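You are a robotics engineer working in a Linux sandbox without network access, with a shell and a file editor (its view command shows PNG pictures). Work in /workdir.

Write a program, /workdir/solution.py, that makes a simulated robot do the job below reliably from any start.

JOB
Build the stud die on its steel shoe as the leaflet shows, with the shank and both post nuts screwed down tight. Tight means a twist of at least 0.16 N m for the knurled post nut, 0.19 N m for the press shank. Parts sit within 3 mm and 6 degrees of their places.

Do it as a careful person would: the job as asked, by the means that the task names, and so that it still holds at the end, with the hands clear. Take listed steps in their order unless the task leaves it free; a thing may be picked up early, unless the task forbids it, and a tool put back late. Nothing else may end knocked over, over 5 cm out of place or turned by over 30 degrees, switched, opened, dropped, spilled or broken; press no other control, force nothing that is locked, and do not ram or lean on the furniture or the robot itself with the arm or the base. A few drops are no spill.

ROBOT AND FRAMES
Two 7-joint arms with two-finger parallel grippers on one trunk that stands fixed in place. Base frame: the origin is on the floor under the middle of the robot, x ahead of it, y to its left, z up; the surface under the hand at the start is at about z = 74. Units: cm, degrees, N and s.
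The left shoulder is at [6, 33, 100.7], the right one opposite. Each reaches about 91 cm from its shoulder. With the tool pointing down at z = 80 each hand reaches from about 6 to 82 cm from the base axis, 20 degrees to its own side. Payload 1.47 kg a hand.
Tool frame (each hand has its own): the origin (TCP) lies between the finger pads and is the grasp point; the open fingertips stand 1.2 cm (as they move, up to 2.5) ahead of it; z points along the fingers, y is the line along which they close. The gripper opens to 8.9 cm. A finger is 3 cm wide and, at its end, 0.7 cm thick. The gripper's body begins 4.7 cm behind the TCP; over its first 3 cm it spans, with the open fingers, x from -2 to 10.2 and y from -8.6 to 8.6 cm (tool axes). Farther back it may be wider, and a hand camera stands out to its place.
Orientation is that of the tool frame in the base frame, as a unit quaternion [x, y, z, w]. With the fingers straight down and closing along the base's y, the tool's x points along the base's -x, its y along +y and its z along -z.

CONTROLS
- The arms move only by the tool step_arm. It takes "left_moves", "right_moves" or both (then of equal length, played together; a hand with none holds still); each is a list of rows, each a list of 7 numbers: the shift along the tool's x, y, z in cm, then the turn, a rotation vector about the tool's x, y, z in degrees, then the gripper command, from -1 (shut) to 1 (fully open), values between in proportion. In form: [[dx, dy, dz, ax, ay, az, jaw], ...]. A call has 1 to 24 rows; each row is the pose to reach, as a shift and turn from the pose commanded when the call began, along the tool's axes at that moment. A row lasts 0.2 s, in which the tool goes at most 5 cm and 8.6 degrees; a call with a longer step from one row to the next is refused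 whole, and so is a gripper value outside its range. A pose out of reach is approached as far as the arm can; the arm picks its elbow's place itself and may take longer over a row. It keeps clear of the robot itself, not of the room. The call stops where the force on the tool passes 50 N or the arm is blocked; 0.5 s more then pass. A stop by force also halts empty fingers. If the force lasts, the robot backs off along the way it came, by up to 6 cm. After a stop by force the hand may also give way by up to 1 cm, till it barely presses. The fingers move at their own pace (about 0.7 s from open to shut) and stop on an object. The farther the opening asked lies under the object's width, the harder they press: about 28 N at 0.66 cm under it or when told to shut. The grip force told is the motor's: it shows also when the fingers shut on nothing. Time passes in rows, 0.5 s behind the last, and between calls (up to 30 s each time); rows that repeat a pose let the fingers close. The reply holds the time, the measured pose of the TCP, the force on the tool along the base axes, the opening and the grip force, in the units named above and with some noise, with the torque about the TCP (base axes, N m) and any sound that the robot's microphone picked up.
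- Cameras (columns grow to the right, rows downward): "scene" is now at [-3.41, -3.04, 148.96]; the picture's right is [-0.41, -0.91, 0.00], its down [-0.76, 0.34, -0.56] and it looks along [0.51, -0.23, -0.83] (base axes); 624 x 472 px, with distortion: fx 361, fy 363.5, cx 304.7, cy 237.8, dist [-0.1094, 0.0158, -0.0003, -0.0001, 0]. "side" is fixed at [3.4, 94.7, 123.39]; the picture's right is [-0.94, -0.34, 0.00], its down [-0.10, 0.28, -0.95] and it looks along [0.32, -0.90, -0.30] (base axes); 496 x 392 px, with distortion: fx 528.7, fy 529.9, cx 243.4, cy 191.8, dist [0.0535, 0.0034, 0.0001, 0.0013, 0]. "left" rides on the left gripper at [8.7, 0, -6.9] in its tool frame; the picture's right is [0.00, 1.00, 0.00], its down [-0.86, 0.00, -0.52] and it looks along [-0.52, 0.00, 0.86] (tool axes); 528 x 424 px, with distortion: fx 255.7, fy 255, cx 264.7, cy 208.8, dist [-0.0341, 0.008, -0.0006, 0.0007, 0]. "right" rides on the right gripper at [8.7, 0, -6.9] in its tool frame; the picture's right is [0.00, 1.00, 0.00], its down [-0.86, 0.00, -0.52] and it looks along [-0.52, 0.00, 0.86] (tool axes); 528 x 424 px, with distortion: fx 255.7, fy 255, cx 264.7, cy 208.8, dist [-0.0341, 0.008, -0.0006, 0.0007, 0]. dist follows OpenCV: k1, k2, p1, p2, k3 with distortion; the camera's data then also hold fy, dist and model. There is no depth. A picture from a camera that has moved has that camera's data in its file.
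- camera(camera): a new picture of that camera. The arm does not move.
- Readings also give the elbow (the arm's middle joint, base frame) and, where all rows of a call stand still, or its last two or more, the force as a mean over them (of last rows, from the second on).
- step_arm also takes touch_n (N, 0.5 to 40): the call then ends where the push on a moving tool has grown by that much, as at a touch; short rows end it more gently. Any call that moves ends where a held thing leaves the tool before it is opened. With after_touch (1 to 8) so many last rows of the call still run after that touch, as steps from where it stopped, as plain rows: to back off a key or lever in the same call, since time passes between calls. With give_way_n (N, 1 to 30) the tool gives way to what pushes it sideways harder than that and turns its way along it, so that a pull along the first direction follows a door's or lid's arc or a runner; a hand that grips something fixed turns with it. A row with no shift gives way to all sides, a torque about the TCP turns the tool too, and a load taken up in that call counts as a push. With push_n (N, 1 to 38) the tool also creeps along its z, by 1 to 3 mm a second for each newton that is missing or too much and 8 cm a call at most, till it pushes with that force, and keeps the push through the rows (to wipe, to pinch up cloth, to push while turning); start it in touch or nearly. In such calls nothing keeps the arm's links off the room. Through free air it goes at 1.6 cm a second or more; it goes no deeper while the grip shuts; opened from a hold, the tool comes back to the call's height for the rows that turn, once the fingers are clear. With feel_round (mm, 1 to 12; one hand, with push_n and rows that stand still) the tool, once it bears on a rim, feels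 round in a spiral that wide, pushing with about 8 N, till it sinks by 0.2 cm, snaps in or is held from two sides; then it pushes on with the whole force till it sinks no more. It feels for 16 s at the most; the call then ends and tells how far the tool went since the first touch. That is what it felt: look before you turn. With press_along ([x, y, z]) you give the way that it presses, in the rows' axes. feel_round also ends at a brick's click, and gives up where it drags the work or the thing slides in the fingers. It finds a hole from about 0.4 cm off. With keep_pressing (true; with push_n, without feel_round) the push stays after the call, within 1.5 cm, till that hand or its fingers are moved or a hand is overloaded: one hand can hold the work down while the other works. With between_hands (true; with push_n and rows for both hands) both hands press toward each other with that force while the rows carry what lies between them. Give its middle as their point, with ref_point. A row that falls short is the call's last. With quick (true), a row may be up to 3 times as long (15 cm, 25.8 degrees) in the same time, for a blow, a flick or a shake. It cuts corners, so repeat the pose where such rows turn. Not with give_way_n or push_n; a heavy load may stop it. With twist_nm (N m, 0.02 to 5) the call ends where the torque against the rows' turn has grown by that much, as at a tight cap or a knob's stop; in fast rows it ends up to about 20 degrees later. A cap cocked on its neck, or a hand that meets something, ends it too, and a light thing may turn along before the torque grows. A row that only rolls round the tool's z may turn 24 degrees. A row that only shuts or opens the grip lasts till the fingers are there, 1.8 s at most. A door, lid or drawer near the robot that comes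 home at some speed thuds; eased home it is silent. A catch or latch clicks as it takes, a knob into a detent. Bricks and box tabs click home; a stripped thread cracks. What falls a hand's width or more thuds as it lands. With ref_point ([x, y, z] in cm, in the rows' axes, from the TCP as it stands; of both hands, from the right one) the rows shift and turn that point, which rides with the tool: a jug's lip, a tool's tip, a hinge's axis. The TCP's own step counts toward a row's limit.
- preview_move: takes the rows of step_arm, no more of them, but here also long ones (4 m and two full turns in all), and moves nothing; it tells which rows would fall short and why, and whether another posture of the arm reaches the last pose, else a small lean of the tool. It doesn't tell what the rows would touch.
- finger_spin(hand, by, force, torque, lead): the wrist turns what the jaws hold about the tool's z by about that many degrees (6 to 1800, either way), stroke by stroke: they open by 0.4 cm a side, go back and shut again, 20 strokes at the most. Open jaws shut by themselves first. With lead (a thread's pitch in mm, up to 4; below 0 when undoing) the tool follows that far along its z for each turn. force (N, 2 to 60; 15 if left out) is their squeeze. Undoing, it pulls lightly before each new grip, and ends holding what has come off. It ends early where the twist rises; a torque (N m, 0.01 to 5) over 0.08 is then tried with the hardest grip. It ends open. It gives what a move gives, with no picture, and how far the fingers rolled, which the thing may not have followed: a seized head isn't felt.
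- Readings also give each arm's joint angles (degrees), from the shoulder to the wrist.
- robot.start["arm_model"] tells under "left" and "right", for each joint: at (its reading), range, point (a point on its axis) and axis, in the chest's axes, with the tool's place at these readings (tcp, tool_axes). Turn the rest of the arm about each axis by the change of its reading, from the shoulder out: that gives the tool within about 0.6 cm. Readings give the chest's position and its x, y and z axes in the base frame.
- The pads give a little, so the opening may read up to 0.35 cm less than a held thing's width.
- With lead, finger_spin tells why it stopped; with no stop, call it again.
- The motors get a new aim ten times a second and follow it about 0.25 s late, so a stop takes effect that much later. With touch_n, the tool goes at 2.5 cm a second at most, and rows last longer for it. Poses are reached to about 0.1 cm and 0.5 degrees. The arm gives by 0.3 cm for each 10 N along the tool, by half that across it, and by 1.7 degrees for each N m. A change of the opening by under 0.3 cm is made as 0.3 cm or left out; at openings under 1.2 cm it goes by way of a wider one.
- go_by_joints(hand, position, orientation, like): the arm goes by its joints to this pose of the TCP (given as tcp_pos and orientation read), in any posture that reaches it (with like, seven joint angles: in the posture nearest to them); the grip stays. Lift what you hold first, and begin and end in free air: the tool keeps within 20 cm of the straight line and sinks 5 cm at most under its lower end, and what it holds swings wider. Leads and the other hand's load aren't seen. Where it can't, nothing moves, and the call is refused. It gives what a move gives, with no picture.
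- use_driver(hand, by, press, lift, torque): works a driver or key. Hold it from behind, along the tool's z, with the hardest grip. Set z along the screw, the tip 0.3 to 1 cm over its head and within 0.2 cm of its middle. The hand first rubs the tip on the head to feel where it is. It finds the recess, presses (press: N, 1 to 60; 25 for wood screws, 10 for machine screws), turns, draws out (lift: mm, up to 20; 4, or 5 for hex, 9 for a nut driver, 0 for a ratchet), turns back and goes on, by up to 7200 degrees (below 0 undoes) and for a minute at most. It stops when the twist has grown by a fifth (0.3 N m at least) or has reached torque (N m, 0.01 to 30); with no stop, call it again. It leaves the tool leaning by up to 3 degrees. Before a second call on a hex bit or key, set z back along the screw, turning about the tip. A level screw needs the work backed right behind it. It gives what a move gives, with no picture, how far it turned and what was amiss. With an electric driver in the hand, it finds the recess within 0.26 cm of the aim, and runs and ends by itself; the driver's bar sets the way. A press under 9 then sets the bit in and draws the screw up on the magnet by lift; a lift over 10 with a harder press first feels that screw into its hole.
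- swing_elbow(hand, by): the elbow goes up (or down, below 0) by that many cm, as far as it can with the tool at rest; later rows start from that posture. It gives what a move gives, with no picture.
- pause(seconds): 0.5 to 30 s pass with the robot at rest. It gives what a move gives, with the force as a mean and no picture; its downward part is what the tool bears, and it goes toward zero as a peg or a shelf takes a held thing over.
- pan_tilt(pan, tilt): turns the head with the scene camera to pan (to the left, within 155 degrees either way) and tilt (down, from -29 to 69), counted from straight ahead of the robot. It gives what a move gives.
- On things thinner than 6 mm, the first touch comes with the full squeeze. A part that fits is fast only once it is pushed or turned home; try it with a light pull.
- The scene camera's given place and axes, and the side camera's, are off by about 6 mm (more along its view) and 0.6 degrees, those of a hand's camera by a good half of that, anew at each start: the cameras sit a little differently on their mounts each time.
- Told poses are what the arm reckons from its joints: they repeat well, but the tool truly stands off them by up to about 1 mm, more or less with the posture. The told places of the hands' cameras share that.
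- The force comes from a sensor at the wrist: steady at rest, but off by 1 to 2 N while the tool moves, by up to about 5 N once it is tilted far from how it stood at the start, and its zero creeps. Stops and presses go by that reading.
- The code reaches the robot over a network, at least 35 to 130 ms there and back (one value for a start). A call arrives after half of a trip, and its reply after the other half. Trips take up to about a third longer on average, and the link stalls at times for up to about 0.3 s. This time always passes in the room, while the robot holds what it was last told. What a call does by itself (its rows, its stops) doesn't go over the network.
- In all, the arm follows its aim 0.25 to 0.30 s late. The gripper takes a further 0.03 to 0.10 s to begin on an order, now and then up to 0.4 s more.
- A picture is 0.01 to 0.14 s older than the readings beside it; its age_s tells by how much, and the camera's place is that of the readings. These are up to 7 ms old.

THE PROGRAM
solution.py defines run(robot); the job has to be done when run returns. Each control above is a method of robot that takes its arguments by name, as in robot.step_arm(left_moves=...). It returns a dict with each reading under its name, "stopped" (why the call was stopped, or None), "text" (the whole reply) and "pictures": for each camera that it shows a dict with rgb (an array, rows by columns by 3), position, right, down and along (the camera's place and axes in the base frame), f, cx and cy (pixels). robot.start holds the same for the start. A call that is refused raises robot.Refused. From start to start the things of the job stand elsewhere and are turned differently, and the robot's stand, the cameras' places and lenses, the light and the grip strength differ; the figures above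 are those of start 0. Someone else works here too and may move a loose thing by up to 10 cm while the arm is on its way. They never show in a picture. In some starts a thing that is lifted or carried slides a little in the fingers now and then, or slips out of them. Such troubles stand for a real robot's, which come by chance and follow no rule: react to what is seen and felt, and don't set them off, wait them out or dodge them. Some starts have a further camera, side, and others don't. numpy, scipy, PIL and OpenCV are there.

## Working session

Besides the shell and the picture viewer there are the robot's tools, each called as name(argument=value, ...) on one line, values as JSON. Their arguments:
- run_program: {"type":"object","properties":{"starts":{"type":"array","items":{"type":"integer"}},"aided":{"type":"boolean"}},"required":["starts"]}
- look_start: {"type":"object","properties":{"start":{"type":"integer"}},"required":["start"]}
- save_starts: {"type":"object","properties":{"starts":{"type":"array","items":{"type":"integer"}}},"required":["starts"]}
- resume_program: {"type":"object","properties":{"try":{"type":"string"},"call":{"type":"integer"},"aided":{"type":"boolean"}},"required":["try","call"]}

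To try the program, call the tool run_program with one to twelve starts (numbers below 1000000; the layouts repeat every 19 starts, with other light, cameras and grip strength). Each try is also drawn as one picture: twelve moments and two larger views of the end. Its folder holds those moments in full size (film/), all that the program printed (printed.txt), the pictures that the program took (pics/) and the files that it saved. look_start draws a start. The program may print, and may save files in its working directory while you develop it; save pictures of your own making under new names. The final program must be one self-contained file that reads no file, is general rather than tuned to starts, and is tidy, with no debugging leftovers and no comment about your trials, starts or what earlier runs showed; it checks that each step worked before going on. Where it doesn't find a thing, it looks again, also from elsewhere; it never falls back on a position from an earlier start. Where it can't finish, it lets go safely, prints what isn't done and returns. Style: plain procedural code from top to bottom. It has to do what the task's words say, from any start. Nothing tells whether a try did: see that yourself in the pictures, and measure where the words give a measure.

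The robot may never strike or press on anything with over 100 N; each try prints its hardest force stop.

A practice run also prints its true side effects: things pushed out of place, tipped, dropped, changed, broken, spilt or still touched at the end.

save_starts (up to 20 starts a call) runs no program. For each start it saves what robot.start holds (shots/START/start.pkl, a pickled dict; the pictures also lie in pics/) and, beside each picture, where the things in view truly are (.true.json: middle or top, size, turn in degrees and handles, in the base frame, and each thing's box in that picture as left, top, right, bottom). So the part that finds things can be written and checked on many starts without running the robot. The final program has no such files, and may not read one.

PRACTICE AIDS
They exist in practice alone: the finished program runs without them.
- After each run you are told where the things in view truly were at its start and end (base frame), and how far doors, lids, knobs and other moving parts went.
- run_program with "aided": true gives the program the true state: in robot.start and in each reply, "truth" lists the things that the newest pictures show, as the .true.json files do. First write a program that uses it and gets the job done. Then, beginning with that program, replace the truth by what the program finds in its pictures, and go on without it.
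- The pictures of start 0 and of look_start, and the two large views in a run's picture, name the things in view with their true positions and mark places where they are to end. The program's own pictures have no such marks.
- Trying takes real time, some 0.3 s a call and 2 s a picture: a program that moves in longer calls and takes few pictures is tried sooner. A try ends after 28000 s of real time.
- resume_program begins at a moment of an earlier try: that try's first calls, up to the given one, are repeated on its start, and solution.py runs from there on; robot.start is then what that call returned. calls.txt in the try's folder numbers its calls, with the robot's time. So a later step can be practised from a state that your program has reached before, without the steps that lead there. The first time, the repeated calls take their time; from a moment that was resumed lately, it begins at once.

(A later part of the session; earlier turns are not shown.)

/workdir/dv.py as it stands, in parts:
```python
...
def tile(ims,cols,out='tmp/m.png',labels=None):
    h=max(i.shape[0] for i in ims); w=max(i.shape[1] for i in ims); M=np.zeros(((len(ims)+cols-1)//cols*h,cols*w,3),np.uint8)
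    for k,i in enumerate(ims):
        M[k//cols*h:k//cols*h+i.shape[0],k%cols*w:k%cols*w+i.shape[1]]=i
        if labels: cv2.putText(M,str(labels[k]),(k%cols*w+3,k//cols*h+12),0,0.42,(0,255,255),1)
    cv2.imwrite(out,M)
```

run_program(starts=[122,123,124,125,126,127,128,129,130,131,132,133])

```text
start 122: the program ran to its end; ended at 1881 s after 603 calls; force stops 0; side effects: none; picture: runs/027_start122/film.png
truly, at the start (base frame, cm): bronze pilot middle [39.3, 0.4, 75.6], turned 106.0 degrees; nest pin middle [47.0, 7.0, 76.0], turned -90.0 degrees; nest pin middle [47.0, 3.0, 76.0], turned -90.0 degrees; nest pin middle [47.0, -1.0, 76.0], turned -90.0 degrees; nest pin middle [47.0, -5.0, 76.0], turned -90.0 degrees; punch plate middle [34.2, -37.6, 76.1], turned -82.0 degrees; keeper plate middle [41.9, -63.5, 74.5], turned 163.0 degrees; anvil middle [29.1, -23.7, 75.3], turned 180.0 degrees; stop collar middle [62.0, -9.5, 75.3], turned -130.0 degrees; die spring middle [61.1, -39.9, 76.2], turned -3.0 degrees; punch middle [51.0, 7.0, 76.7], turned -90.0 degrees; headed dowel middle [51.0, -1.0, 76.4], turned -90.0 degrees; anvil middle [41.0, 9.0, 75.3], turned -119.0 degrees; stop collar middle [33.4, -13.8, 75.3], turned -25.0 degrees; die spring middle [31.0, -52.5, 76.2], turned 54.0 degrees; punch middle [51.0, 3.0, 76.7], turned -90.0 degrees
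truly, at the end (base frame, cm): bronze pilot middle [45.0, -30.0, 76.9], turned 116.0 degrees; nest pin middle [48.1, -33.8, 77.0], turned -100.0 degrees; nest pin middle [41.9, -33.8, 77.0], turned -130.0 degrees; nest pin middle [48.1, -26.2, 77.0], turned -110.0 degrees; nest pin middle [41.9, -26.2, 77.0], turned -81.0 degrees; punch plate middle [45.0, -30.0, 85.6], turned 90.0 degrees; keeper plate middle [45.0, -30.0, 86.3], turned -91.0 degrees; anvil middle [45.0, -34.6, 76.6], turned 40.0 degrees; stop collar middle [45.0, -38.8, 77.8], turned 95.0 degrees; die spring middle [45.0, -38.8, 81.2], turned 36.0 degrees; punch middle [45.0, -25.4, 83.3], turned -81.0 degrees; headed dowel middle [45.0, -27.5, 85.9], turned -65.0 degrees; anvil middle [45.0, -25.3, 76.6], turned -85.0 degrees; stop collar middle [45.0, -21.1, 77.8], turned -54.0 degrees; die spring middle [45.0, -21.1, 81.2], turned 116.0 degrees; punch middle [45.0, -34.6, 83.3], turned 129.0 degrees
the part slipped out of the fingers; looking again
the shank did not get tight; looking again
The die is built, and the shank and both nuts are tight.

start 123: the program ran to its end; ended at 1728 s after 563 calls; force stops 0; side effects: none; picture: runs/027_start123/film.png
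truly, at the start (base frame, cm): bronze pilot middle [57.0, 21.3, 75.6], turned -50.0 degrees; nest pin middle [67.0, 27.0, 76.0], turned -90.0 degrees; nest pin middle [67.0, 23.0, 76.0], turned -90.0 degrees; nest pin middle [67.0, 19.0, 76.0], turned -90.0 degrees; nest pin middle [67.0, 15.0, 76.0], turned -90.0 degrees; punch plate middle [53.3, -12.4, 76.1], turned -104.0 degrees; keeper plate middle [61.5, -38.1, 74.5], turned 174.0 degrees; anvil middle [79.8, 11.8, 75.3], turned 109.0 degrees; stop collar middle [55.7, 7.6, 75.3], turned -38.0 degrees; die spring middle [86.3, -48.1, 76.2], turned 48.0 degrees; punch middle [71.0, 27.0, 76.7], turned -90.0 degrees; headed dowel middle [71.0, 19.0, 76.4], turned -90.0 degrees; anvil middle [63.4, 7.8, 75.3], turned -2.0 degrees; stop collar middle [69.1, 4.7, 75.3], turned 113.0 degrees; die spring middle [49.2, -36.3, 76.2], turned -130.0 degrees; punch middle [71.0, 23.0, 76.7], turned -90.0 degrees
truly, at the end (base frame, cm): bronze pilot middle [65.0, -10.0, 76.9], turned -40.0 degrees; nest pin middle [68.1, -13.8, 77.0], turned -180.0 degrees; nest pin middle [68.1, -6.2, 77.0], turned -4.0 degrees; nest pin middle [61.9, -13.8, 77.0], turned -130.0 degrees; nest pin middle [61.9, -6.2, 77.0], turned -120.0 degrees; punch plate middle [65.0, -10.0, 85.6], turned -90.0 degrees; keeper plate middle [65.0, -10.0, 86.3], turned -90.0 degrees; anvil middle [65.0, -14.6, 76.6], turned 132.0 degrees; stop collar middle [65.0, -1.2, 77.8], turned -35.0 degrees; die spring middle [65.0, -18.8, 81.2], turned -19.0 degrees; punch middle [65.0, -5.3, 83.3], turned -109.0 degrees; headed dowel middle [65.0, -12.5, 85.9], turned 156.0 degrees; anvil middle [65.0, -5.3, 76.6], turned 67.0 degrees; stop collar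 middle [65.0, -18.8, 77.8], turned 149.0 degrees; die spring middle [65.0, -1.2, 81.2], turned -101.0 degrees; punch middle [65.0, -14.6, 83.3], turned -115.0 degrees
The die is built, and the shank and both nuts are tight.

start 124: the program ran to its end; ended at 1844 s after 668 calls; force stops 0; side effects: none; picture: runs/027_start124/film.png
truly, at the start (base frame, cm): bronze pilot middle [61.4, 22.1, 75.6], turned -79.0 degrees; nest pin middle [52.0, 12.0, 76.0], turned -90.0 degrees; nest pin middle [52.0, 8.0, 76.0], turned -90.0 degrees; nest pin middle [52.0, 4.0, 76.0], turned -90.0 degrees; nest pin middle [52.0, 0.0, 76.0], turned -90.0 degrees; punch plate middle [37.0, -25.7, 76.1], turned -87.0 degrees; keeper plate middle [37.2, -51.0, 74.5], turned -64.0 degrees; anvil middle [44.1, 6.6, 75.3], turned 9.0 degrees; stop collar middle [46.4, -9.0, 75.3], turned 47.0 degrees; die spring middle [56.4, -57.6, 76.2], turned -161.0 degrees; punch middle [56.0, 12.0, 76.7], turned -90.0 degrees; headed dowel middle [56.0, 4.0, 76.4], turned -90.0 degrees; anvil middle [35.8, -8.4, 75.3], turned 53.0 degrees; stop collar middle [57.2, -18.9, 75.3], turned 114.0 degrees; die spring middle [63.1, -35.6, 76.2], turned 18.0 degrees; punch middle [56.0, 8.0, 76.7], turned -90.0 degrees
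truly, at the end (base frame, cm): bronze pilot middle [50.0, -25.0, 76.9], turned -149.0 degrees; nest pin middle [53.1, -28.8, 77.0], turned -100.0 degrees; nest pin middle [53.1, -21.2, 77.0], turned 49.0 degrees; nest pin middle [46.9, -28.8, 77.0], turned -140.0 degrees; nest pin middle [46.9, -21.2, 77.0], turned 129.0 degrees; punch plate middle [50.0, -25.0, 85.6], turned -90.0 degrees; keeper plate middle [50.0, -25.0, 86.3], turned 90.0 degrees; anvil middle [50.0, -29.6, 76.6], turned -97.0 degrees; stop collar middle [50.0, -16.2, 77.8], turned -15.0 degrees; die spring middle [50.0, -33.8, 81.2], turned -132.0 degrees; punch middle [50.0, -20.4, 83.3], turned -85.0 degrees; headed dowel middle [50.0, -22.5, 85.9], turned -79.0 degrees; anvil middle [50.0, -20.4, 76.6], turned 73.0 degrees; stop collar middle [50.0, -33.8, 77.8], turned 106.0 degrees; die spring middle [50.0, -16.2, 81.2], turned 38.0 degrees; punch middle [50.0, -29.6, 83.3], turned -80.0 degrees
the part slipped out of the fingers; looking again
The die is built, and the shank and both nuts are tight.

start 125: the program ran to its end; ended at 1630 s after 554 calls; force stops 0; side effects: none; picture: runs/027_start125/film.png
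truly, at the start (base frame, cm): bronze pilot middle [47.7, 2.5, 75.6], turned -153.0 degrees; nest pin middle [42.0, 32.0, 76.0], turned -90.0 degrees; nest pin middle [42.0, 28.0, 76.0], turned -90.0 degrees; nest pin middle [42.0, 24.0, 76.0], turned -90.0 degrees; nest pin middle [42.0, 20.0, 76.0], turned -90.0 degrees; punch plate middle [28.2, 0.3, 76.1], turned -98.0 degrees; keeper plate middle [44.7, -25.6, 74.5], turned 42.0 degrees; anvil middle [37.3, 18.5, 75.3], turned 61.0 degrees; stop collar middle [24.7, 15.6, 75.3], turned -112.0 degrees; die spring middle [50.1, -4.9, 76.2], turned -98.0 degrees; punch middle [46.0, 32.0, 76.7], turned -90.0 degrees; headed dowel middle [46.0, 24.0, 76.4], turned -90.0 degrees; anvil middle [53.6, 16.4, 75.3], turned -119.0 degrees; stop collar middle [27.2, 25.6, 75.3], turned 62.0 degrees; die spring middle [49.0, -9.9, 76.2], turned 177.0 degrees; punch middle [46.0, 28.0, 76.7], turned -90.0 degrees
truly, at the end (base frame, cm): bronze pilot middle [40.0, -5.0, 76.9], turned -93.0 degrees; nest pin middle [36.9, -8.8, 77.0], turned -120.0 degrees; nest pin middle [43.1, -8.8, 77.0], turned 130.0 degrees; nest pin middle [43.1, -1.2, 77.0], turned 50.0 degrees; nest pin middle [36.9, -1.2, 77.0], turned -70.0 degrees; punch plate middle [40.0, -5.0, 85.6], turned -90.0 degrees; keeper plate middle [40.0, -5.0, 86.3], turned 90.0 degrees; anvil middle [40.0, -9.6, 76.6], turned 12.0 degrees; stop collar middle [40.0, -13.8, 77.8], turned -51.0 degrees; die spring middle [40.0, 3.8, 81.2], turned -118.0 degrees; punch middle [40.0, -9.6, 83.3], turned -169.0 degrees; headed dowel middle [40.0, -2.5, 85.9], turned -80.0 degrees; anvil middle [40.0, -0.4, 76.6], turned -109.0 degrees; stop collar middle [40.0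, 3.8, 77.8], turned 95.0 degrees; die spring middle [40.0, -13.8, 81.2], turned 174.0 degrees; punch middle [40.0, -0.4, 83.3], turned -100.0 degrees
The die is built, and the shank and both nuts are tight.

start 126: the program ran to its end; ended at 1609 s after 538 calls; force stops 0; side effects: none; picture: runs/027_start126/film.png
truly, at the start (base frame, cm): bronze pilot middle [65.4, -28.7, 75.6], turned 104.0 degrees; nest pin middle [57.0, 12.0, 76.0], turned -90.0 degrees; nest pin middle [57.0, 8.0, 76.0], turned -90.0 degrees; nest pin middle [57.0, 4.0, 76.0], turned -90.0 degrees; nest pin middle [57.0, 0.0, 76.0], turned -90.0 degrees; punch plate middle [43.9, -22.7, 76.1], turned -89.0 degrees; keeper plate middle [41.7, -43.6, 74.5], turned 113.0 degrees; anvil middle [66.0, -20.5, 75.3], turned -81.0 degrees; stop collar middle [41.0, -5.5, 75.3], turned -91.0 degrees; die spring middle [66.2, -38.9, 76.2], turned 165.0 degrees; punch middle [61.0, 12.0, 76.7], turned -90.0 degrees; headed dowel middle [61.0, 4.0, 76.4], turned -90.0 degrees; anvil middle [63.6, -9.8, 75.3], turned 24.0 degrees; stop collar middle [47.5, 7.2, 75.3], turned -81.0 degrees; die spring middle [58.1, -50.0, 76.2], turned -78.0 degrees; punch middle [61.0, 8.0, 76.7], turned -90.0 degrees
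truly, at the end (base frame, cm): bronze pilot middle [55.0, -25.0, 76.9], turned 163.0 degrees; nest pin middle [51.9, -21.2, 77.0], turned -100.0 degrees; nest pin middle [58.1, -28.7, 77.0], turned -100.0 degrees; nest pin middle [51.9, -28.8, 77.0], turned -130.0 degrees; nest pin middle [58.1, -21.2, 77.0], turned -110.0 degrees; punch plate middle [55.0, -25.0, 85.6], turned -90.0 degrees; keeper plate middle [55.0, -24.9, 86.3], turned -91.0 degrees; anvil middle [55.0, -20.4, 76.6], turned -31.0 degrees; stop collar middle [55.0, -16.2, 77.8], turned -113.0 degrees; die spring middle [55.0, -33.8, 81.2], turned 177.0 degrees; punch middle [55.0, -29.5, 83.3], turned 151.0 degrees; headed dowel middle [55.0, -22.4, 85.9], turned -72.0 degrees; anvil middle [55.0, -29.6, 76.6], turned -57.0 degrees; stop collar middle [55.0, -33.8, 77.8], turned -118.0 degrees; die spring middle [55.0, -16.2, 81.2], turned -39.0 degrees; punch middle [55.0, -20.3, 83.3], turned -80.0 degrees
the punch is not seen at its seat; looking again
The die is built, and the shank and both nuts are tight.

start 127: the program ran to its end; ended at 1813 s after 618 calls; force stops 0; side effects: none; picture: runs/027_start127/film.png
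truly, at the start (base frame, cm): bronze pilot middle [63.8, -18.8, 75.6], turned 94.0 degrees; nest pin middle [52.0, 12.0, 76.0], turned -90.0 degrees; nest pin middle [52.0, 8.0, 76.0], turned -90.0 degrees; nest pin middle [52.0, 4.0, 76.0], turned -90.0 degrees; nest pin middle [52.0, 0.0, 76.0], turned -90.0 degrees; punch plate middle [36.6, -27.2, 76.1], turned -94.0 degrees; keeper plate middle [57.5, -74.2, 74.5], turned 167.0 degrees; anvil middle [39.5, -4.6, 75.3], turned -34.0 degrees; stop collar middle [34.1, -0.5, 75.3], turned 0.0 degrees; die spring middle [60.7, -36.7, 76.2], turned 49.0 degrees; punch middle [56.0, 12.0, 76.7], turned -90.0 degrees; headed dowel middle [56.0, 4.0, 76.4], turned -90.0 degrees; anvil middle [44.3, 19.4, 75.3], turned -70.0 degrees; stop collar middle [62.0, -3.7, 75.3], turned -168.0 degrees; die spring middle [56.9, -51.2, 76.2], turned 83.0 degrees; punch middle [56.0, 8.0, 76.7], turned -90.0 degrees
truly, at the end (base frame, cm): bronze pilot middle [50.0, -25.0, 76.9], turned 115.0 degrees; nest pin middle [46.9, -21.2, 77.0], turned -80.0 degrees; nest pin middle [46.9, -28.8, 77.0], turned 106.0 degrees; nest pin middle [53.1, -28.8, 77.0], turned -80.0 degrees; nest pin middle [53.1, -21.2, 77.0], turned -110.0 degrees; punch plate middle [50.0, -25.0, 85.6], turned -90.0 degrees; keeper plate middle [50.0, -25.0, 86.3], turned -90.0 degrees; anvil middle [50.0, -29.6, 76.6], turned -144.0 degrees; stop collar middle [50.0, -16.2, 77.8], turned -27.0 degrees; die spring middle [50.0, -33.8, 81.2], turned 48.0 degrees; punch middle [50.0, -20.5, 83.3], turned -80.0 degrees; headed dowel middle [50.0, -22.5, 85.9], turned -70.0 degrees; anvil middle [50.0, -20.4, 76.6], turned -60.0 degrees; stop collar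 middle [50.0, -33.8, 77.8], turned -143.0 degrees; die spring middle [50.0, -16.2, 81.2], turned 128.0 degrees; punch middle [50.0, -29.6, 83.3], turned -70.0 degrees
the part slipped out of the fingers; looking again
The die is built, and the shank and both nuts are tight.

start 128: the program ran to its end; ended at 1743 s after 607 calls; force stops 0; side effects: none; picture: runs/027_start128/film.png
truly, at the start (base frame, cm): bronze pilot middle [47.8, -13.0, 75.6], turned -120.0 degrees; nest pin middle [42.0, 12.0, 76.0], turned -90.0 degrees; nest pin middle [42.0, 8.0, 76.0], turned -90.0 degrees; nest pin middle [42.0, 4.0, 76.0], turned -90.0 degrees; nest pin middle [42.0, 0.0, 76.0], turned -90.0 degrees; punch plate middle [29.8, -21.8, 76.1], turned -102.0 degrees; keeper plate middle [51.6, -36.3, 74.5], turned -98.0 degrees; anvil middle [32.4, -2.7, 75.3], turned -114.0 degrees; stop collar middle [41.1, -9.1, 75.3], turned -110.0 degrees; die spring middle [57.6, -53.1, 76.2], turned 118.0 degrees; punch middle [46.0, 12.0, 76.7], turned -90.0 degrees; headed dowel middle [46.0, 4.0, 76.4], turned -90.0 degrees; anvil middle [39.0, 19.1, 75.3], turned -131.0 degrees; stop collar middle [28.8, 11.9, 75.3], turned 138.0 degrees; die spring middle [25.4, -49.1, 76.2], turned -113.0 degrees; punch middle [46.0, 8.0, 76.7], turned -90.0 degrees
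truly, at the end (base frame, cm): bronze pilot middle [40.0, -25.0, 76.9], turned -80.0 degrees; nest pin middle [43.1, -28.8, 77.0], turned -90.0 degrees; nest pin middle [36.9, -28.8, 77.0], turned -130.0 degrees; nest pin middle [43.1, -21.2, 77.0], turned 50.0 degrees; nest pin middle [36.9, -21.2, 77.0], turned -70.0 degrees; punch plate middle [40.0, -25.0, 85.6], turned -90.0 degrees; keeper plate middle [40.0, -25.0, 86.3], turned -90.0 degrees; anvil middle [40.0, -20.4, 76.6], turned -105.0 degrees; stop collar middle [40.0, -33.8, 77.8], turned 175.0 degrees; die spring middle [40.0, -33.8, 81.2], turned 144.0 degrees; punch middle [40.0, -29.6, 83.3], turned -61.0 degrees; headed dowel middle [40.0, -22.4, 85.9], turned -70.0 degrees; anvil middle [40.1, -29.6, 76.6], turned 84.0 degrees; stop collar middle [40.0, -16.2, 77.8], turned 119.0 degrees; die spring middle [40.0, -16.2, 81.2], turned -42.0 degrees; punch middle [40.0, -20.4, 83.3], turned -81.0 degrees
the nest pin is not seen at its seat; looking again
the die spring was not gripped; looking again
the punch is not seen at its seat; looking again
The die is built, and the shank and both nuts are tight.

start 129: the program ran to its end; ended at 2316 s after 863 calls; force stops 0; side effects: none; picture: runs/027_start129/film.png
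truly, at the start (base frame, cm): bronze pilot middle [70.7, 17.0, 75.6], turned 32.0 degrees; nest pin middle [52.0, 22.0, 76.0], turned -90.0 degrees; nest pin middle [52.0, 18.0, 76.0], turned -90.0 degrees; nest pin middle [52.0, 14.0, 76.0], turned -90.0 degrees; nest pin middle [52.0, 10.0, 76.0], turned -90.0 degrees; punch plate middle [36.5, -10.6, 76.1], turned -86.0 degrees; keeper plate middle [66.7, -49.0, 74.5], turned 29.0 degrees; anvil middle [52.6, 3.6, 75.3], turned 21.0 degrees; stop collar middle [37.6, 4.8, 75.3], turned 117.0 degrees; die spring middle [58.5, -16.1, 76.2], turned -2.0 degrees; punch middle [56.0, 22.0, 76.7], turned -90.0 degrees; headed dowel middle [56.0, 14.0, 76.4], turned -90.0 degrees; anvil middle [63.2, 16.4, 75.3], turned -132.0 degrees; stop collar middle [57.0, -1.8, 75.3], turned -111.0 degrees; die spring middle [62.5, -23.0, 76.2], turned 96.0 degrees; punch middle [56.0, 18.0, 76.7], turned -90.0 degrees
truly, at the end (base frame, cm): bronze pilot middle [50.0, -15.0, 76.9], turned -17.0 degrees; nest pin middle [53.1, -18.8, 77.0], turned 130.0 degrees; nest pin middle [46.9, -18.8, 77.0], turned -83.0 degrees; nest pin middle [53.1, -11.2, 77.0], turned -52.0 degrees; nest pin middle [46.9, -11.2, 77.0], turned -71.0 degrees; punch plate middle [50.0, -15.0, 85.6], turned -90.0 degrees; keeper plate middle [50.0, -15.0, 86.3], turned 89.0 degrees; anvil middle [50.0, -19.6, 76.6], turned -139.0 degrees; stop collar middle [50.0, -6.2, 77.8], turned 100.0 degrees; die spring middle [50.1, -6.2, 81.2], turned 6.0 degrees; punch middle [50.0, -19.6, 83.3], turned -53.0 degrees; headed dowel middle [50.0, -12.5, 85.9], turned -80.0 degrees; anvil middle [50.0, -10.4, 76.6], turned -102.0 degrees; stop collar middle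 [50.0, -23.8, 77.8], turned -126.0 degrees; die spring middle [50.0, -23.8, 81.2], turned 82.0 degrees; punch middle [50.0, -10.4, 83.3], turned -100.0 degrees
the part slipped out of the fingers; looking again
the part slipped out of the fingers; looking again
the nest pin is not where it was; looking again
the nest pin is not where it was; looking again
the part slipped out of the fingers; looking again
The die is built, and the shank and both nuts are tight.

start 130: the program ran to its end; ended at 1958 s after 711 calls; force stops 0; side effects: none; picture: runs/027_start130/film.png
truly, at the start (base frame, cm): bronze pilot middle [72.8, 15.5, 75.6], turned 12.0 degrees; nest pin middle [52.0, 27.0, 76.0], turned -90.0 degrees; nest pin middle [52.0, 23.0, 76.0], turned -90.0 degrees; nest pin middle [52.0, 19.0, 76.0], turned -90.0 degrees; nest pin middle [52.0, 15.0, 76.0], turned -90.0 degrees; punch plate middle [38.8, -14.3, 76.1], turned -91.0 degrees; keeper plate middle [43.2, -39.9, 74.5], turned 10.0 degrees; anvil middle [37.8, 26.8, 75.3], turned 101.0 degrees; stop collar middle [38.4, 19.4, 75.3], turned -164.0 degrees; die spring middle [54.3, -41.3, 76.2], turned 19.0 degrees; punch middle [56.0, 27.0, 76.7], turned -90.0 degrees; headed dowel middle [56.0, 19.0, 76.4], turned -90.0 degrees; anvil middle [43.3, 7.0, 75.3], turned 112.0 degrees; stop collar middle [54.9, 4.6, 75.3], turned -56.0 degrees; die spring middle [39.3, -32.1, 76.2], turned 84.0 degrees; punch middle [56.0, 23.0, 76.7], turned -90.0 degrees
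truly, at the end (base frame, cm): bronze pilot middle [50.0, -10.0, 76.9], turned -38.0 degrees; nest pin middle [53.1, -13.8, 77.0], turned -170.0 degrees; nest pin middle [46.9, -13.8, 77.0], turned -112.0 degrees; nest pin middle [53.1, -6.2, 77.0], turned 50.0 degrees; nest pin middle [46.9, -6.2, 77.0], turned -70.0 degrees; punch plate middle [50.0, -10.0, 85.6], turned -90.0 degrees; keeper plate middle [50.0, -10.0, 86.3], turned 90.0 degrees; anvil middle [50.0, -14.6, 76.6], turned 49.0 degrees; stop collar middle [50.0, -1.2, 77.8], turned 180.0 degrees; die spring middle [50.0, -1.2, 81.2], turned 76.0 degrees; punch middle [50.0, -14.6, 83.3], turned -159.0 degrees; headed dowel middle [50.0, -12.5, 85.9], turned -160.0 degrees; anvil middle [50.0, -5.4, 76.6], turned 100.0 degrees; stop collar middle [50.0, -18.8, 77.8], turned -117.0 degrees; die spring middle [50.0, -18.8, 81.2], turned 103.0 degrees; punch middle [50.0, -5.4, 83.3], turned -99.0 degrees
the nest pin is not seen at its seat; looking again
the part slipped out of the fingers; looking again
The die is built, and the shank and both nuts are tight.

start 131: the program ran to its end; ended at 1661 s after 550 calls; force stops 0; side effects: none; picture: runs/027_start131/film.png
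truly, at the start (base frame, cm): bronze pilot middle [45.8, 3.5, 75.6], turned -163.0 degrees; nest pin middle [62.0, 27.0, 76.0], turned -90.0 degrees; nest pin middle [62.0, 23.0, 76.0], turned -90.0 degrees; nest pin middle [62.0, 19.0, 76.0], turned -90.0 degrees; nest pin middle [62.0, 15.0, 76.0], turned -90.0 degrees; punch plate middle [46.4, -15.9, 76.1], turned -85.0 degrees; keeper plate middle [65.5, -45.4, 74.5], turned -162.0 degrees; anvil middle [49.6, 34.9, 75.3], turned 88.0 degrees; stop collar middle [49.2, 24.5, 75.3], turned 155.0 degrees; die spring middle [50.8, -47.5, 76.2], turned 128.0 degrees; punch middle [66.0, 27.0, 76.7], turned -90.0 degrees; headed dowel middle [66.0, 19.0, 76.4], turned -90.0 degrees; anvil middle [60.3, 33.1, 75.3], turned -162.0 degrees; stop collar middle [77.8, 13.2, 75.3], turned 98.0 degrees; die spring middle [49.3, -41.1, 76.2], turned -91.0 degrees; punch middle [66.0, 23.0, 76.7], turned -90.0 degrees
truly, at the end (base frame, cm): bronze pilot middle [60.0, -10.0, 76.9], turned -143.0 degrees; nest pin middle [63.1, -13.7, 77.0], turned -150.0 degrees; nest pin middle [63.1, -6.2, 77.0], turned -90.0 degrees; nest pin middle [56.9, -13.8, 77.0], turned -100.0 degrees; nest pin middle [56.9, -6.2, 77.0], turned -90.0 degrees; punch plate middle [60.0, -10.0, 85.6], turned -90.0 degrees; keeper plate middle [60.0, -9.9, 86.3], turned -90.0 degrees; anvil middle [60.0, -5.3, 76.6], turned -154.0 degrees; stop collar middle [60.0, -1.2, 77.8], turned 106.0 degrees; die spring middle [60.0, -1.2, 81.2], turned -161.0 degrees; punch middle [60.0, -14.5, 83.3], turned -159.0 degrees; headed dowel middle [60.0, -12.4, 85.9], turned -170.0 degrees; anvil middle [60.0, -14.6, 76.6], turned -151.0 degrees; stop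 collar middle [60.0, -18.8, 77.8], turned 67.0 degrees; die spring middle [60.1, -18.8, 81.2], turned -71.0 degrees; punch middle [60.0, -5.4, 83.3], turned -100.0 degrees
The die is built, and the shank and both nuts are tight.

start 132: the program ran to its end; ended at 1676 s after 555 calls; force stops 0; side effects: none; picture: runs/027_start132/film.png
truly, at the start (base frame, cm): bronze pilot middle [51.9, -4.3, 75.6], turned -8.0 degrees; nest pin middle [52.0, 17.0, 76.0], turned -90.0 degrees; nest pin middle [52.0, 13.0, 76.0], turned -90.0 degrees; nest pin middle [52.0, 9.0, 76.0], turned -90.0 degrees; nest pin middle [52.0, 5.0, 76.0], turned -90.0 degrees; punch plate middle [38.0, -18.3, 76.1], turned -92.0 degrees; keeper plate middle [73.6, -43.4, 74.5], turned 51.0 degrees; anvil middle [34.5, 12.6, 75.3], turned 52.0 degrees; stop collar middle [43.0, -3.4, 75.3], turned -80.0 degrees; die spring middle [43.0, -37.2, 76.2], turned 57.0 degrees; punch middle [56.0, 17.0, 76.7], turned -90.0 degrees; headed dowel middle [56.0, 9.0, 76.4], turned -90.0 degrees; anvil middle [35.7, 23.5, 75.3], turned -67.0 degrees; stop collar middle [41.8, 5.1, 75.3], turned 154.0 degrees; die spring middle [64.7, -30.9, 76.2], turned -152.0 degrees; punch middle [56.0, 13.0, 76.7], turned -90.0 degrees
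truly, at the end (base frame, cm): bronze pilot middle [50.0, -20.0, 76.9], turned -58.0 degrees; nest pin middle [53.1, -16.2, 77.0], turned -100.0 degrees; nest pin middle [53.1, -23.8, 77.0], turned -100.0 degrees; nest pin middle [46.9, -23.8, 77.0], turned -130.0 degrees; nest pin middle [46.9, -16.2, 77.0], turned -80.0 degrees; punch plate middle [50.0, -20.0, 85.6], turned -90.0 degrees; keeper plate middle [50.0, -20.0, 86.3], turned -90.0 degrees; anvil middle [50.0, -15.4, 76.6], turned 22.0 degrees; stop collar middle [50.0, -28.8, 77.8], turned -148.0 degrees; die spring middle [50.0, -28.8, 81.2], turned 82.0 degrees; punch middle [50.0, -24.6, 83.3], turned -37.0 degrees; headed dowel middle [50.0, -17.5, 85.9], turned -79.0 degrees; anvil middle [50.0, -24.6, 76.6], turned -107.0 degrees; stop collar middle [50.0, -11.2, 77.8], turned 138.0 degrees; die spring middle [50.0, -11.2, 81.2], turned -120.0 degrees; punch middle [50.0, -15.4, 83.3], turned -81.0 degrees
The die is built, and the shank and both nuts are tight.

start 133: the program ran to its end; ended at 1723 s after 561 calls; force stops 0; side effects: none; picture: runs/027_start133/film.png
truly, at the start (base frame, cm): bronze pilot middle [36.5, -0.9, 75.6], turned 69.0 degrees; nest pin middle [52.0, 7.0, 76.0], turned -90.0 degrees; nest pin middle [52.0, 3.0, 76.0], turned -90.0 degrees; nest pin middle [52.0, -1.0, 76.0], turned -90.0 degrees; nest pin middle [52.0, -5.0, 76.0], turned -90.0 degrees; punch plate middle [35.9, -27.3, 76.1], turned -80.0 degrees; keeper plate middle [37.9, -61.1, 74.5], turned -116.0 degrees; anvil middle [34.2, -7.3, 75.3], turned 154.0 degrees; stop collar middle [60.8, -22.7, 75.3], turned -19.0 degrees; die spring middle [53.3, -50.2,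 76.2], turned -16.0 degrees; punch middle [56.0, 7.0, 76.7], turned -90.0 degrees; headed dowel middle [56.0, -1.0, 76.4], turned -90.0 degrees; anvil middle [40.4, 15.2, 75.3], turned 163.0 degrees; stop collar middle [36.4, 9.3, 75.3], turned -175.0 degrees; die spring middle [59.8, -28.4, 76.2], turned -134.0 degrees; punch middle [56.0, 3.0, 76.7], turned -90.0 degrees
truly, at the end (base frame, cm): bronze pilot middle [50.0, -30.0, 76.9], turned 79.0 degrees; nest pin middle [46.9, -33.8, 77.0], turned -70.0 degrees; nest pin middle [53.1, -33.8, 77.0], turned -90.0 degrees; nest pin middle [53.1, -26.2, 77.0], turned -119.0 degrees; nest pin middle [46.9, -26.2, 77.0], turned -80.0 degrees; punch plate middle [50.0, -30.0, 85.6], turned -90.0 degrees; keeper plate middle [50.0, -30.0, 86.3], turned 90.0 degrees; anvil middle [50.0, -25.4, 76.6], turned 174.0 degrees; stop collar middle [50.0, -38.8, 77.8], turned -4.0 degrees; die spring middle [50.0, -21.2, 81.2], turned 11.0 degrees; punch middle [50.0, -25.4, 83.3], turned -80.0 degrees; headed dowel middle [50.0, -27.5, 85.9], turned -71.0 degrees; anvil middle [50.0, -34.6, 76.6], turned 23.0 degrees; stop collar middle [50.0, -21.2, 77.8], turned 153.0 degrees; die spring middle [50.0, -38.8, 81.2], turned 128.0 degrees; punch middle [50.1, -34.6, 83.3], turned 130.0 degrees
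the post nut is not seen at its seat; looking again
The die is built, and the shank and both nuts are tight.
```

```bash
cd /workdir; ls runs/027_start122 runs/027_start122/film; ls runs/027_start122/pics | tail -4; cat runs/027_start122/pics/$(ls runs/027_start122/pics | grep json | tail -1) | head -c 900; echo; grep -n finger_spin runs/027_start122/calls.txt; python3 -c "
import cv2; print(cv2.imread('runs/027_start122/film.png').shape)"
```

```text
runs/027_start122:
calls.txt
film
film.png
pics
printed.txt
solution.py

runs/027_start122/film:
00_0s.png
01_43s.png
02_113s.png
03_162s.png
04_265s.png
05_370s.png
06_572s.png
07_796s.png
08_984s.png
09_1201s.png
10_1579s.png
11_1881s.png
652_right.json
652_right.png
662_right.json
662_right.png
{"position": [52.92, -35.13, 103.0], "right": [0.4239, -0.9057, -0.0015], "down": [-0.7705, -0.3615, 0.525], "along": [-0.4761, -0.2214, -0.8511], "f": 255.7, "cx": 264.7, "cy": 208.8, "fy": 255.0, "dist": [-0.0341, 0.008, -0.0006, 0.0007, 0], "model": "radial", "age_s": 0.034}
530:530 1151.3 s finger_spin
531:531 1200.7 s finger_spin
532:532 1249.8 s finger_spin
533:533 1287.3 s finger_spin
535:535 1324.4 s finger_spin
536:536 1355.6 s finger_spin
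550:550 1413.8 s finger_spin
551:551 1465.5 s finger_spin
571:571 1529.3 s finger_spin
572:572 1578.5 s finger_spin
574:574 1628.8 s finger_spin
575:575 1672.1 s finger_spin
596:596 1738.8 s finger_spin
597:597 1788.9 s finger_spin
598:598 1838.4 s finger_spin
599:599 1874.7 s finger_spin
(1000, 1280, 3)
```

View /workdir/runs/027_start122/film.png

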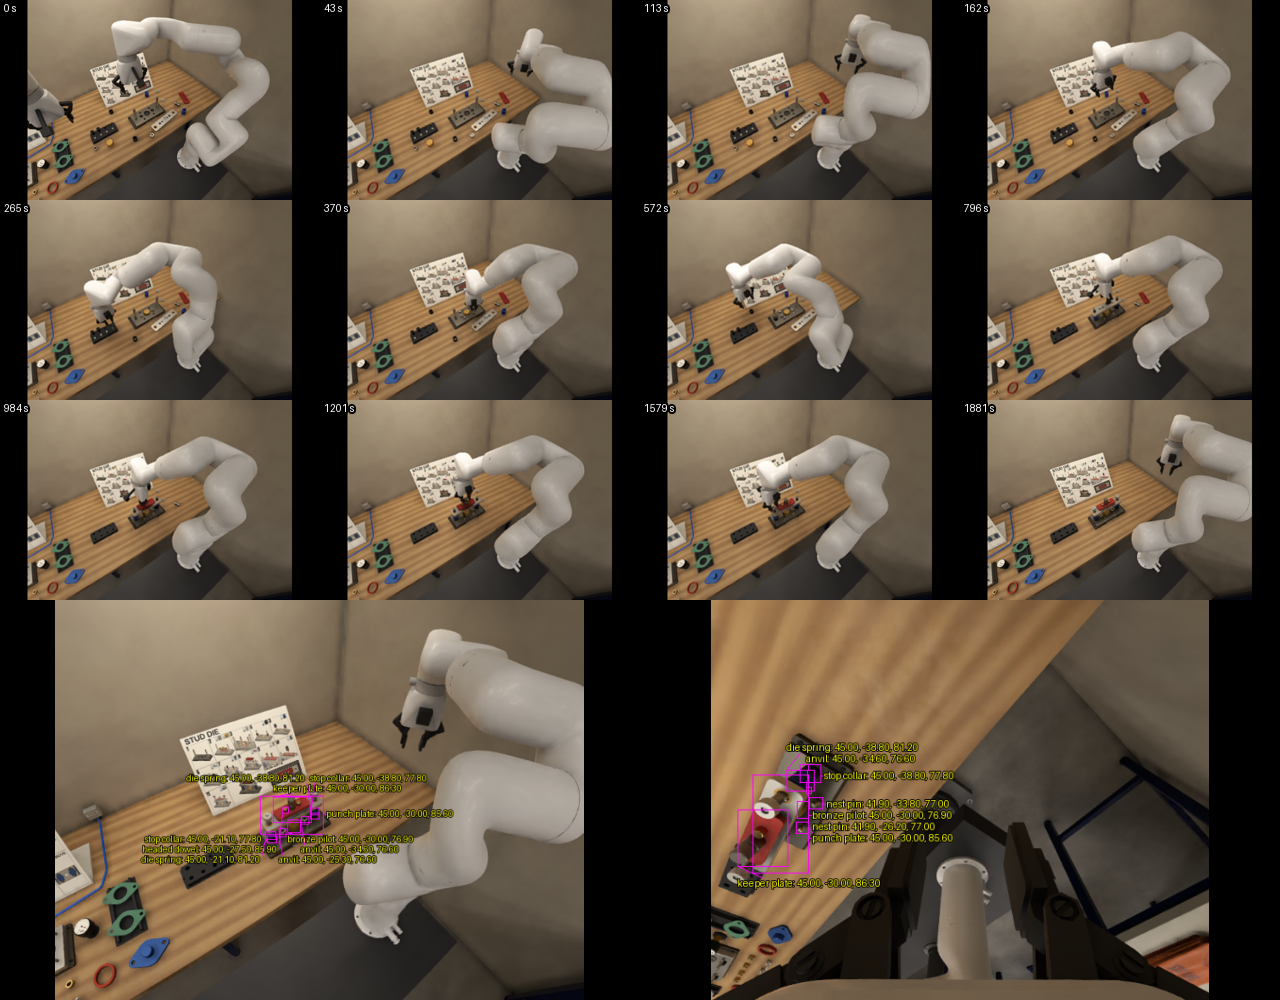

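```bash
cd /workdir; cat > endpics.py <<'E'
import sys,glob,cv2,numpy as np
from dv import tile
ims=[];L=[]
for d in sorted(glob.glob(f'runs/{sys.argv[1]}_*')):
    f=sorted(glob.glob(d+'/pics/*_right.png')+glob.glob(d+'/pics/*_left.png'),key=lambda f:int(f.split('/')[-1].split('_')[0]))[-1]
    im=cv2.imread(f)[20:400,40:490]; ims.append(cv2.resize((255*(im/255)**0.75).astype(np.uint8),None,fx=0.75,fy=0.75,interpolation=cv2.INTER_AREA)); L.append(d.split('start')[1])
    spins=[l.split() for l in open(d+'/calls.txt')]; t=[(int(a[0]),round(float(a[1])-float(b[1]))) for b,a in zip(spins,spins[1:]) if a[-1]=='finger_spin']
    print(L[-1],' '.join(f'{"| " if i and n-t[i-1][0]>3 else ""}{s}' for i,(n,s) in enumerate(t)))
tile(ims,4,labels=L)
E
python3 endpics.py 027
```

```text
122 27 49 49 38 36 31 | 31 52 | 27 49 49 43 | 27 50 50 36
123 19 58 50 39 | 28 50 50 45 | 28 50 50 45
124 28 50 51 36 | 28 50 50 37 | 28 49 50 34
125 28 42 49 45 | 28 50 50 38 | 28 50 50 37
126 28 50 50 38 | 27 49 49 36 | 28 49 49 37
127 28 50 51 44 | 29 51 50 35 | 28 50 51 35
128 19 50 50 44 | 20 50 50 36 | 20 49 49 36
129 28 50 50 39 | 28 50 50 35 | 28 50 51 35
130 28 50 50 37 | 27 49 50 35 | 28 50 51 34
131 28 50 50 36 | 28 51 50 36 | 28 50 50 35
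132 27 49 50 37 | 27 49 50 37 | 28 50 50 37
133 28 51 52 37 | 29 51 51 35 | 28 52 52 36
```

View /workdir/tmp/m.png

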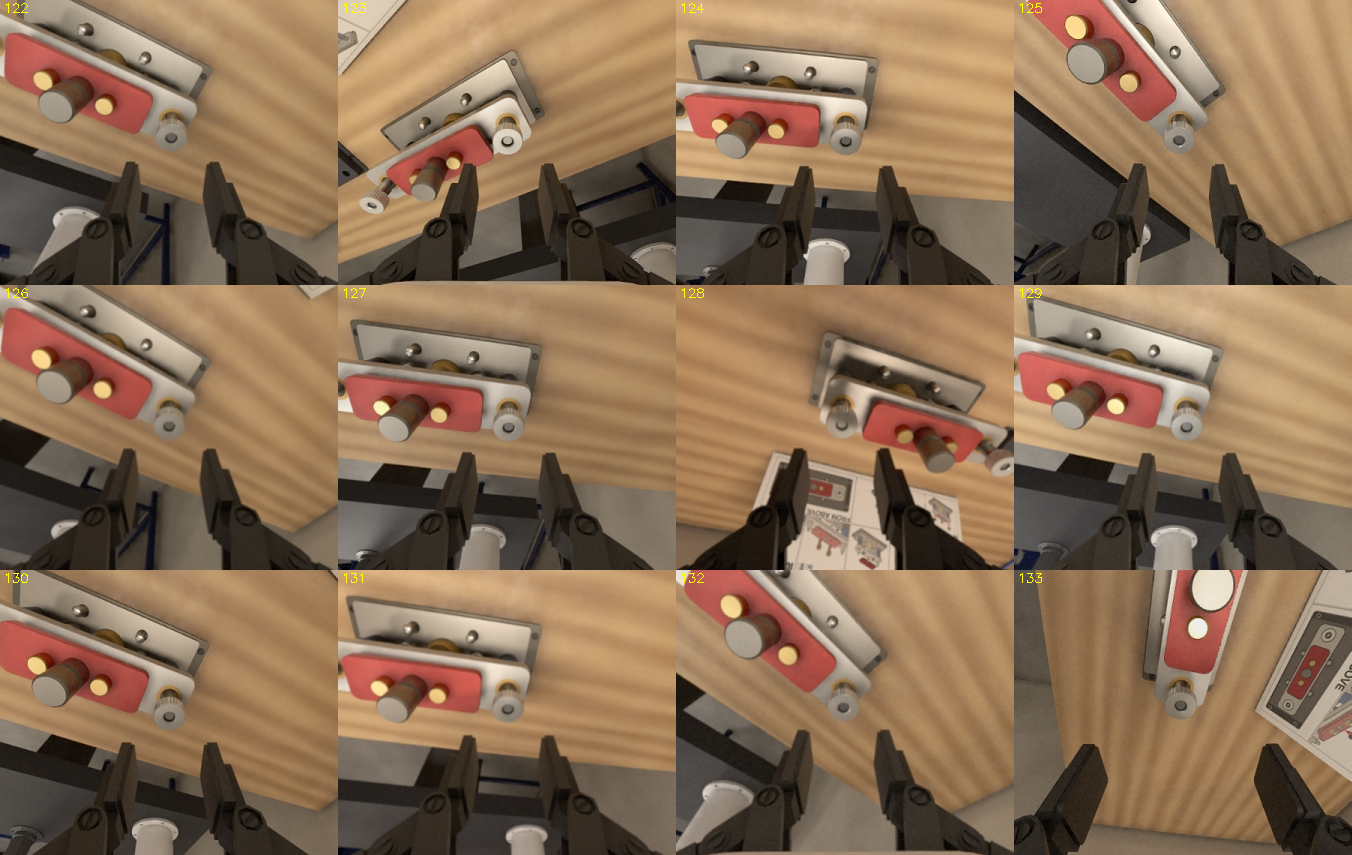

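```bash
cd /workdir; cat runs/02[1346]_*/out.txt | grep "^  spin" | sed 's/ [0-9.-]* \[.*//; s/[0-9]\+\(\.[0-9]*\)\?/#/g' | sort | uniq -c | sort -rn | cut -c1-330; cat > solution.py <<'E'
def run(robot):
    print(robot.start["text"][:900])
    for k in range(4):
        r = robot.finger_spin(hand="right", by=720, force=15, torque=0.3, lead=1.5)
        print(k, r["stopped"], r["fingers rolled"], r["right_tcp_pos"], r["right_ft_force"], r["right_wrist_torque"], r["right_grip_width"])
        if k == 0: print(r["text"][:900])
E
```

```text
    326   spin None
     92   spin the twist at the wrist rose to the torque asked for
```

resume_program(try="027_start122", call=532)

```text
start 122: the program ran to its end; ended at 1397 s after 4 calls; force stops 0; side effects: none; picture: runs/028_start122/film.png
truly, at the start (base frame, cm): bronze pilot middle [39.3, 0.4, 75.6], turned 106.0 degrees; nest pin middle [47.0, 7.0, 76.0], turned -90.0 degrees; nest pin middle [47.0, 3.0, 76.0], turned -90.0 degrees; nest pin middle [47.0, -1.0, 76.0], turned -90.0 degrees; nest pin middle [47.0, -5.0, 76.0], turned -90.0 degrees; punch plate middle [34.2, -37.6, 76.1], turned -82.0 degrees; keeper plate middle [41.9, -63.5, 74.5], turned 163.0 degrees; anvil middle [29.1, -23.7, 75.3], turned 180.0 degrees; stop collar middle [62.0, -9.5, 75.3], turned -130.0 degrees; die spring middle [61.1, -39.9, 76.2], turned -3.0 degrees; punch middle [51.0, 7.0, 76.7], turned -90.0 degrees; headed dowel middle [51.0, -1.0, 76.4], turned -90.0 degrees; anvil middle [41.0, 9.0, 75.3], turned -119.0 degrees; stop collar middle [33.4, -13.8, 75.3], turned -25.0 degrees; die spring middle [31.0, -52.5, 76.2], turned 54.0 degrees; punch middle [51.0, 3.0, 76.7], turned -90.0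 degrees
truly, at the end (base frame, cm): bronze pilot middle [45.0, -30.0, 76.9], turned 116.0 degrees; nest pin middle [48.1, -33.8, 77.0], turned -100.0 degrees; nest pin middle [41.9, -33.8, 77.0], turned -130.0 degrees; nest pin middle [48.1, -26.2, 77.0], turned -110.0 degrees; nest pin middle [41.9, -26.2, 77.0], turned -81.0 degrees; punch plate middle [45.0, -30.0, 85.6], turned 90.0 degrees; keeper plate middle [45.0, -30.0, 86.3], turned -91.0 degrees; anvil middle [45.0, -34.6, 76.6], turned 40.0 degrees; stop collar middle [45.0, -38.8, 77.8], turned 95.0 degrees; die spring middle [45.0, -38.8, 81.2], turned 36.0 degrees; punch middle [45.1, -25.4, 83.3], turned -81.0 degrees; headed dowel middle [45.0, -27.5, 85.9], turned -66.0 degrees; anvil middle [45.0, -25.3, 76.6], turned -85.0 degrees; stop collar middle [45.0, -21.2, 77.8], turned -54.0 degrees; die spring middle [45.0, -21.1, 81.2], turned 116.0 degrees; punch middle [45.0, -34.6, 83.3], turned 129.0 degrees
time: 1249.8
left_tcp_pos: [30.01, 51.96, 107.99]
left_orientation: [0.944, 0.329, 0.0, 0.0]
left_ft_force: [-0.1, -1.7, 0.1]
left_mean force: [-0.05, -1.7, 0.21]
left_wrist_torque: [0.27, -0.01, -0.01]
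left_grip_width: 8.88
left_grip_force: 0.1
left_joint angles: [1.8, -39.4, -27.3, 128.0, -17.0, 88.2, 19.0]
left_elbow: [-8.89, 35.9, 126.32]
right_tcp_pos: [44.98, -30.01, 92.16]
right_orientation: [1.0, -0.005, 0.002, -0.011]
right_ft_force: [0.2, 0.9, -0.3]
right_mean force: [0.1, 0.9, -0.35]
right_wrist_torque: [-0.14, 0.01, 0.0]
right_grip_width: 3.8
right_grip_force: 0.1
right_joint angles: [1.9, -12.0, 1.8, 137.6, 1.9, 54.2, 3.2]
right_elbow: [4.99, -32.9, 130.51]
chest position: [-0.0, 0.01, 100.69]
chest axes: [[1.0, 0.0, 0.0], [0.0, 1.0, 0.0], [0.0, 0.0, 1.0]]
head pan, tilt: [-35.1, 47.5]
fingers rolled: 720.0
strokes: 6
0 it turns too hard, or the strokes slip, at about 0.28 N m 394.0 [45.0, -30.11, 92.11] [-0.1, 0.5, -0.5] [-0.09, -0.04, 0.0] 3.85
time: 1287.3
left_tcp_pos: [30.01, 51.96, 107.99]
left_orientation: [0.944, 0.329, 0.0, 0.0]
left_ft_force: [0.1, -1.8, 0.1]
left_mean force: [-0.03, -1.77, 0.06]
left_wrist_torque: [0.28, 0.0, 0.0]
left_grip_width: 8.88
left_grip_force: 0.1
left_joint angles: [1.8, -39.4, -27.2, 128.0, -17.0, 88.2, 19.0]
left_elbow: [-8.89, 35.9, 126.32]
right_tcp_pos: [45.0, -30.11, 92.11]
right_orientation: [0.916, -0.401, 0.003, -0.011]
right_ft_force: [-0.1, 0.5, -0.5]
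right_mean force: [0.07, 0.56, -0.47]
right_wrist_torque: [-0.09, -0.04, 0.0]
right_grip_width: 3.85
right_grip_force: 0.1
right_joint angles: [-2.4, -12.5, 6.0, 138.3, 2.8, 53.3, 49.0]
right_elbow: [4.81, -32.39, 130.42]
chest position: [-0.0, 0.01, 100.69]
chest axes: [[1.0, 0.0, 0.0], [0.0, 1.0, 0.0], [0.0, 0.0, 1.0]]
head pan, tilt: [-35.1, 47.5]
fingers rolled: 394.0
strokes: 5
stopped: it turns too hard, or the strokes slip, at 
1 it turns too hard, or the strokes slip, at about 0.28 N m 250.0 [45.04, -30.06, 92.09] [-0.2, 0.4, -0.5] [-0.08, -0.05, 0.0] 3.85
2 the twist at the wrist rose to the torque asked for 203.0 [44.98, -30.09, 92.1] [-0.3, 0.4, -0.5] [-0.07, -0.06, 0.0] 3.85
3 it turns too hard, or the strokes slip, at about 0.28 N m 290.0 [45.01, -30.06, 92.06] [0.4, -0.3, -0.7] [0.03, 0.05, 0.0] 3.85
```

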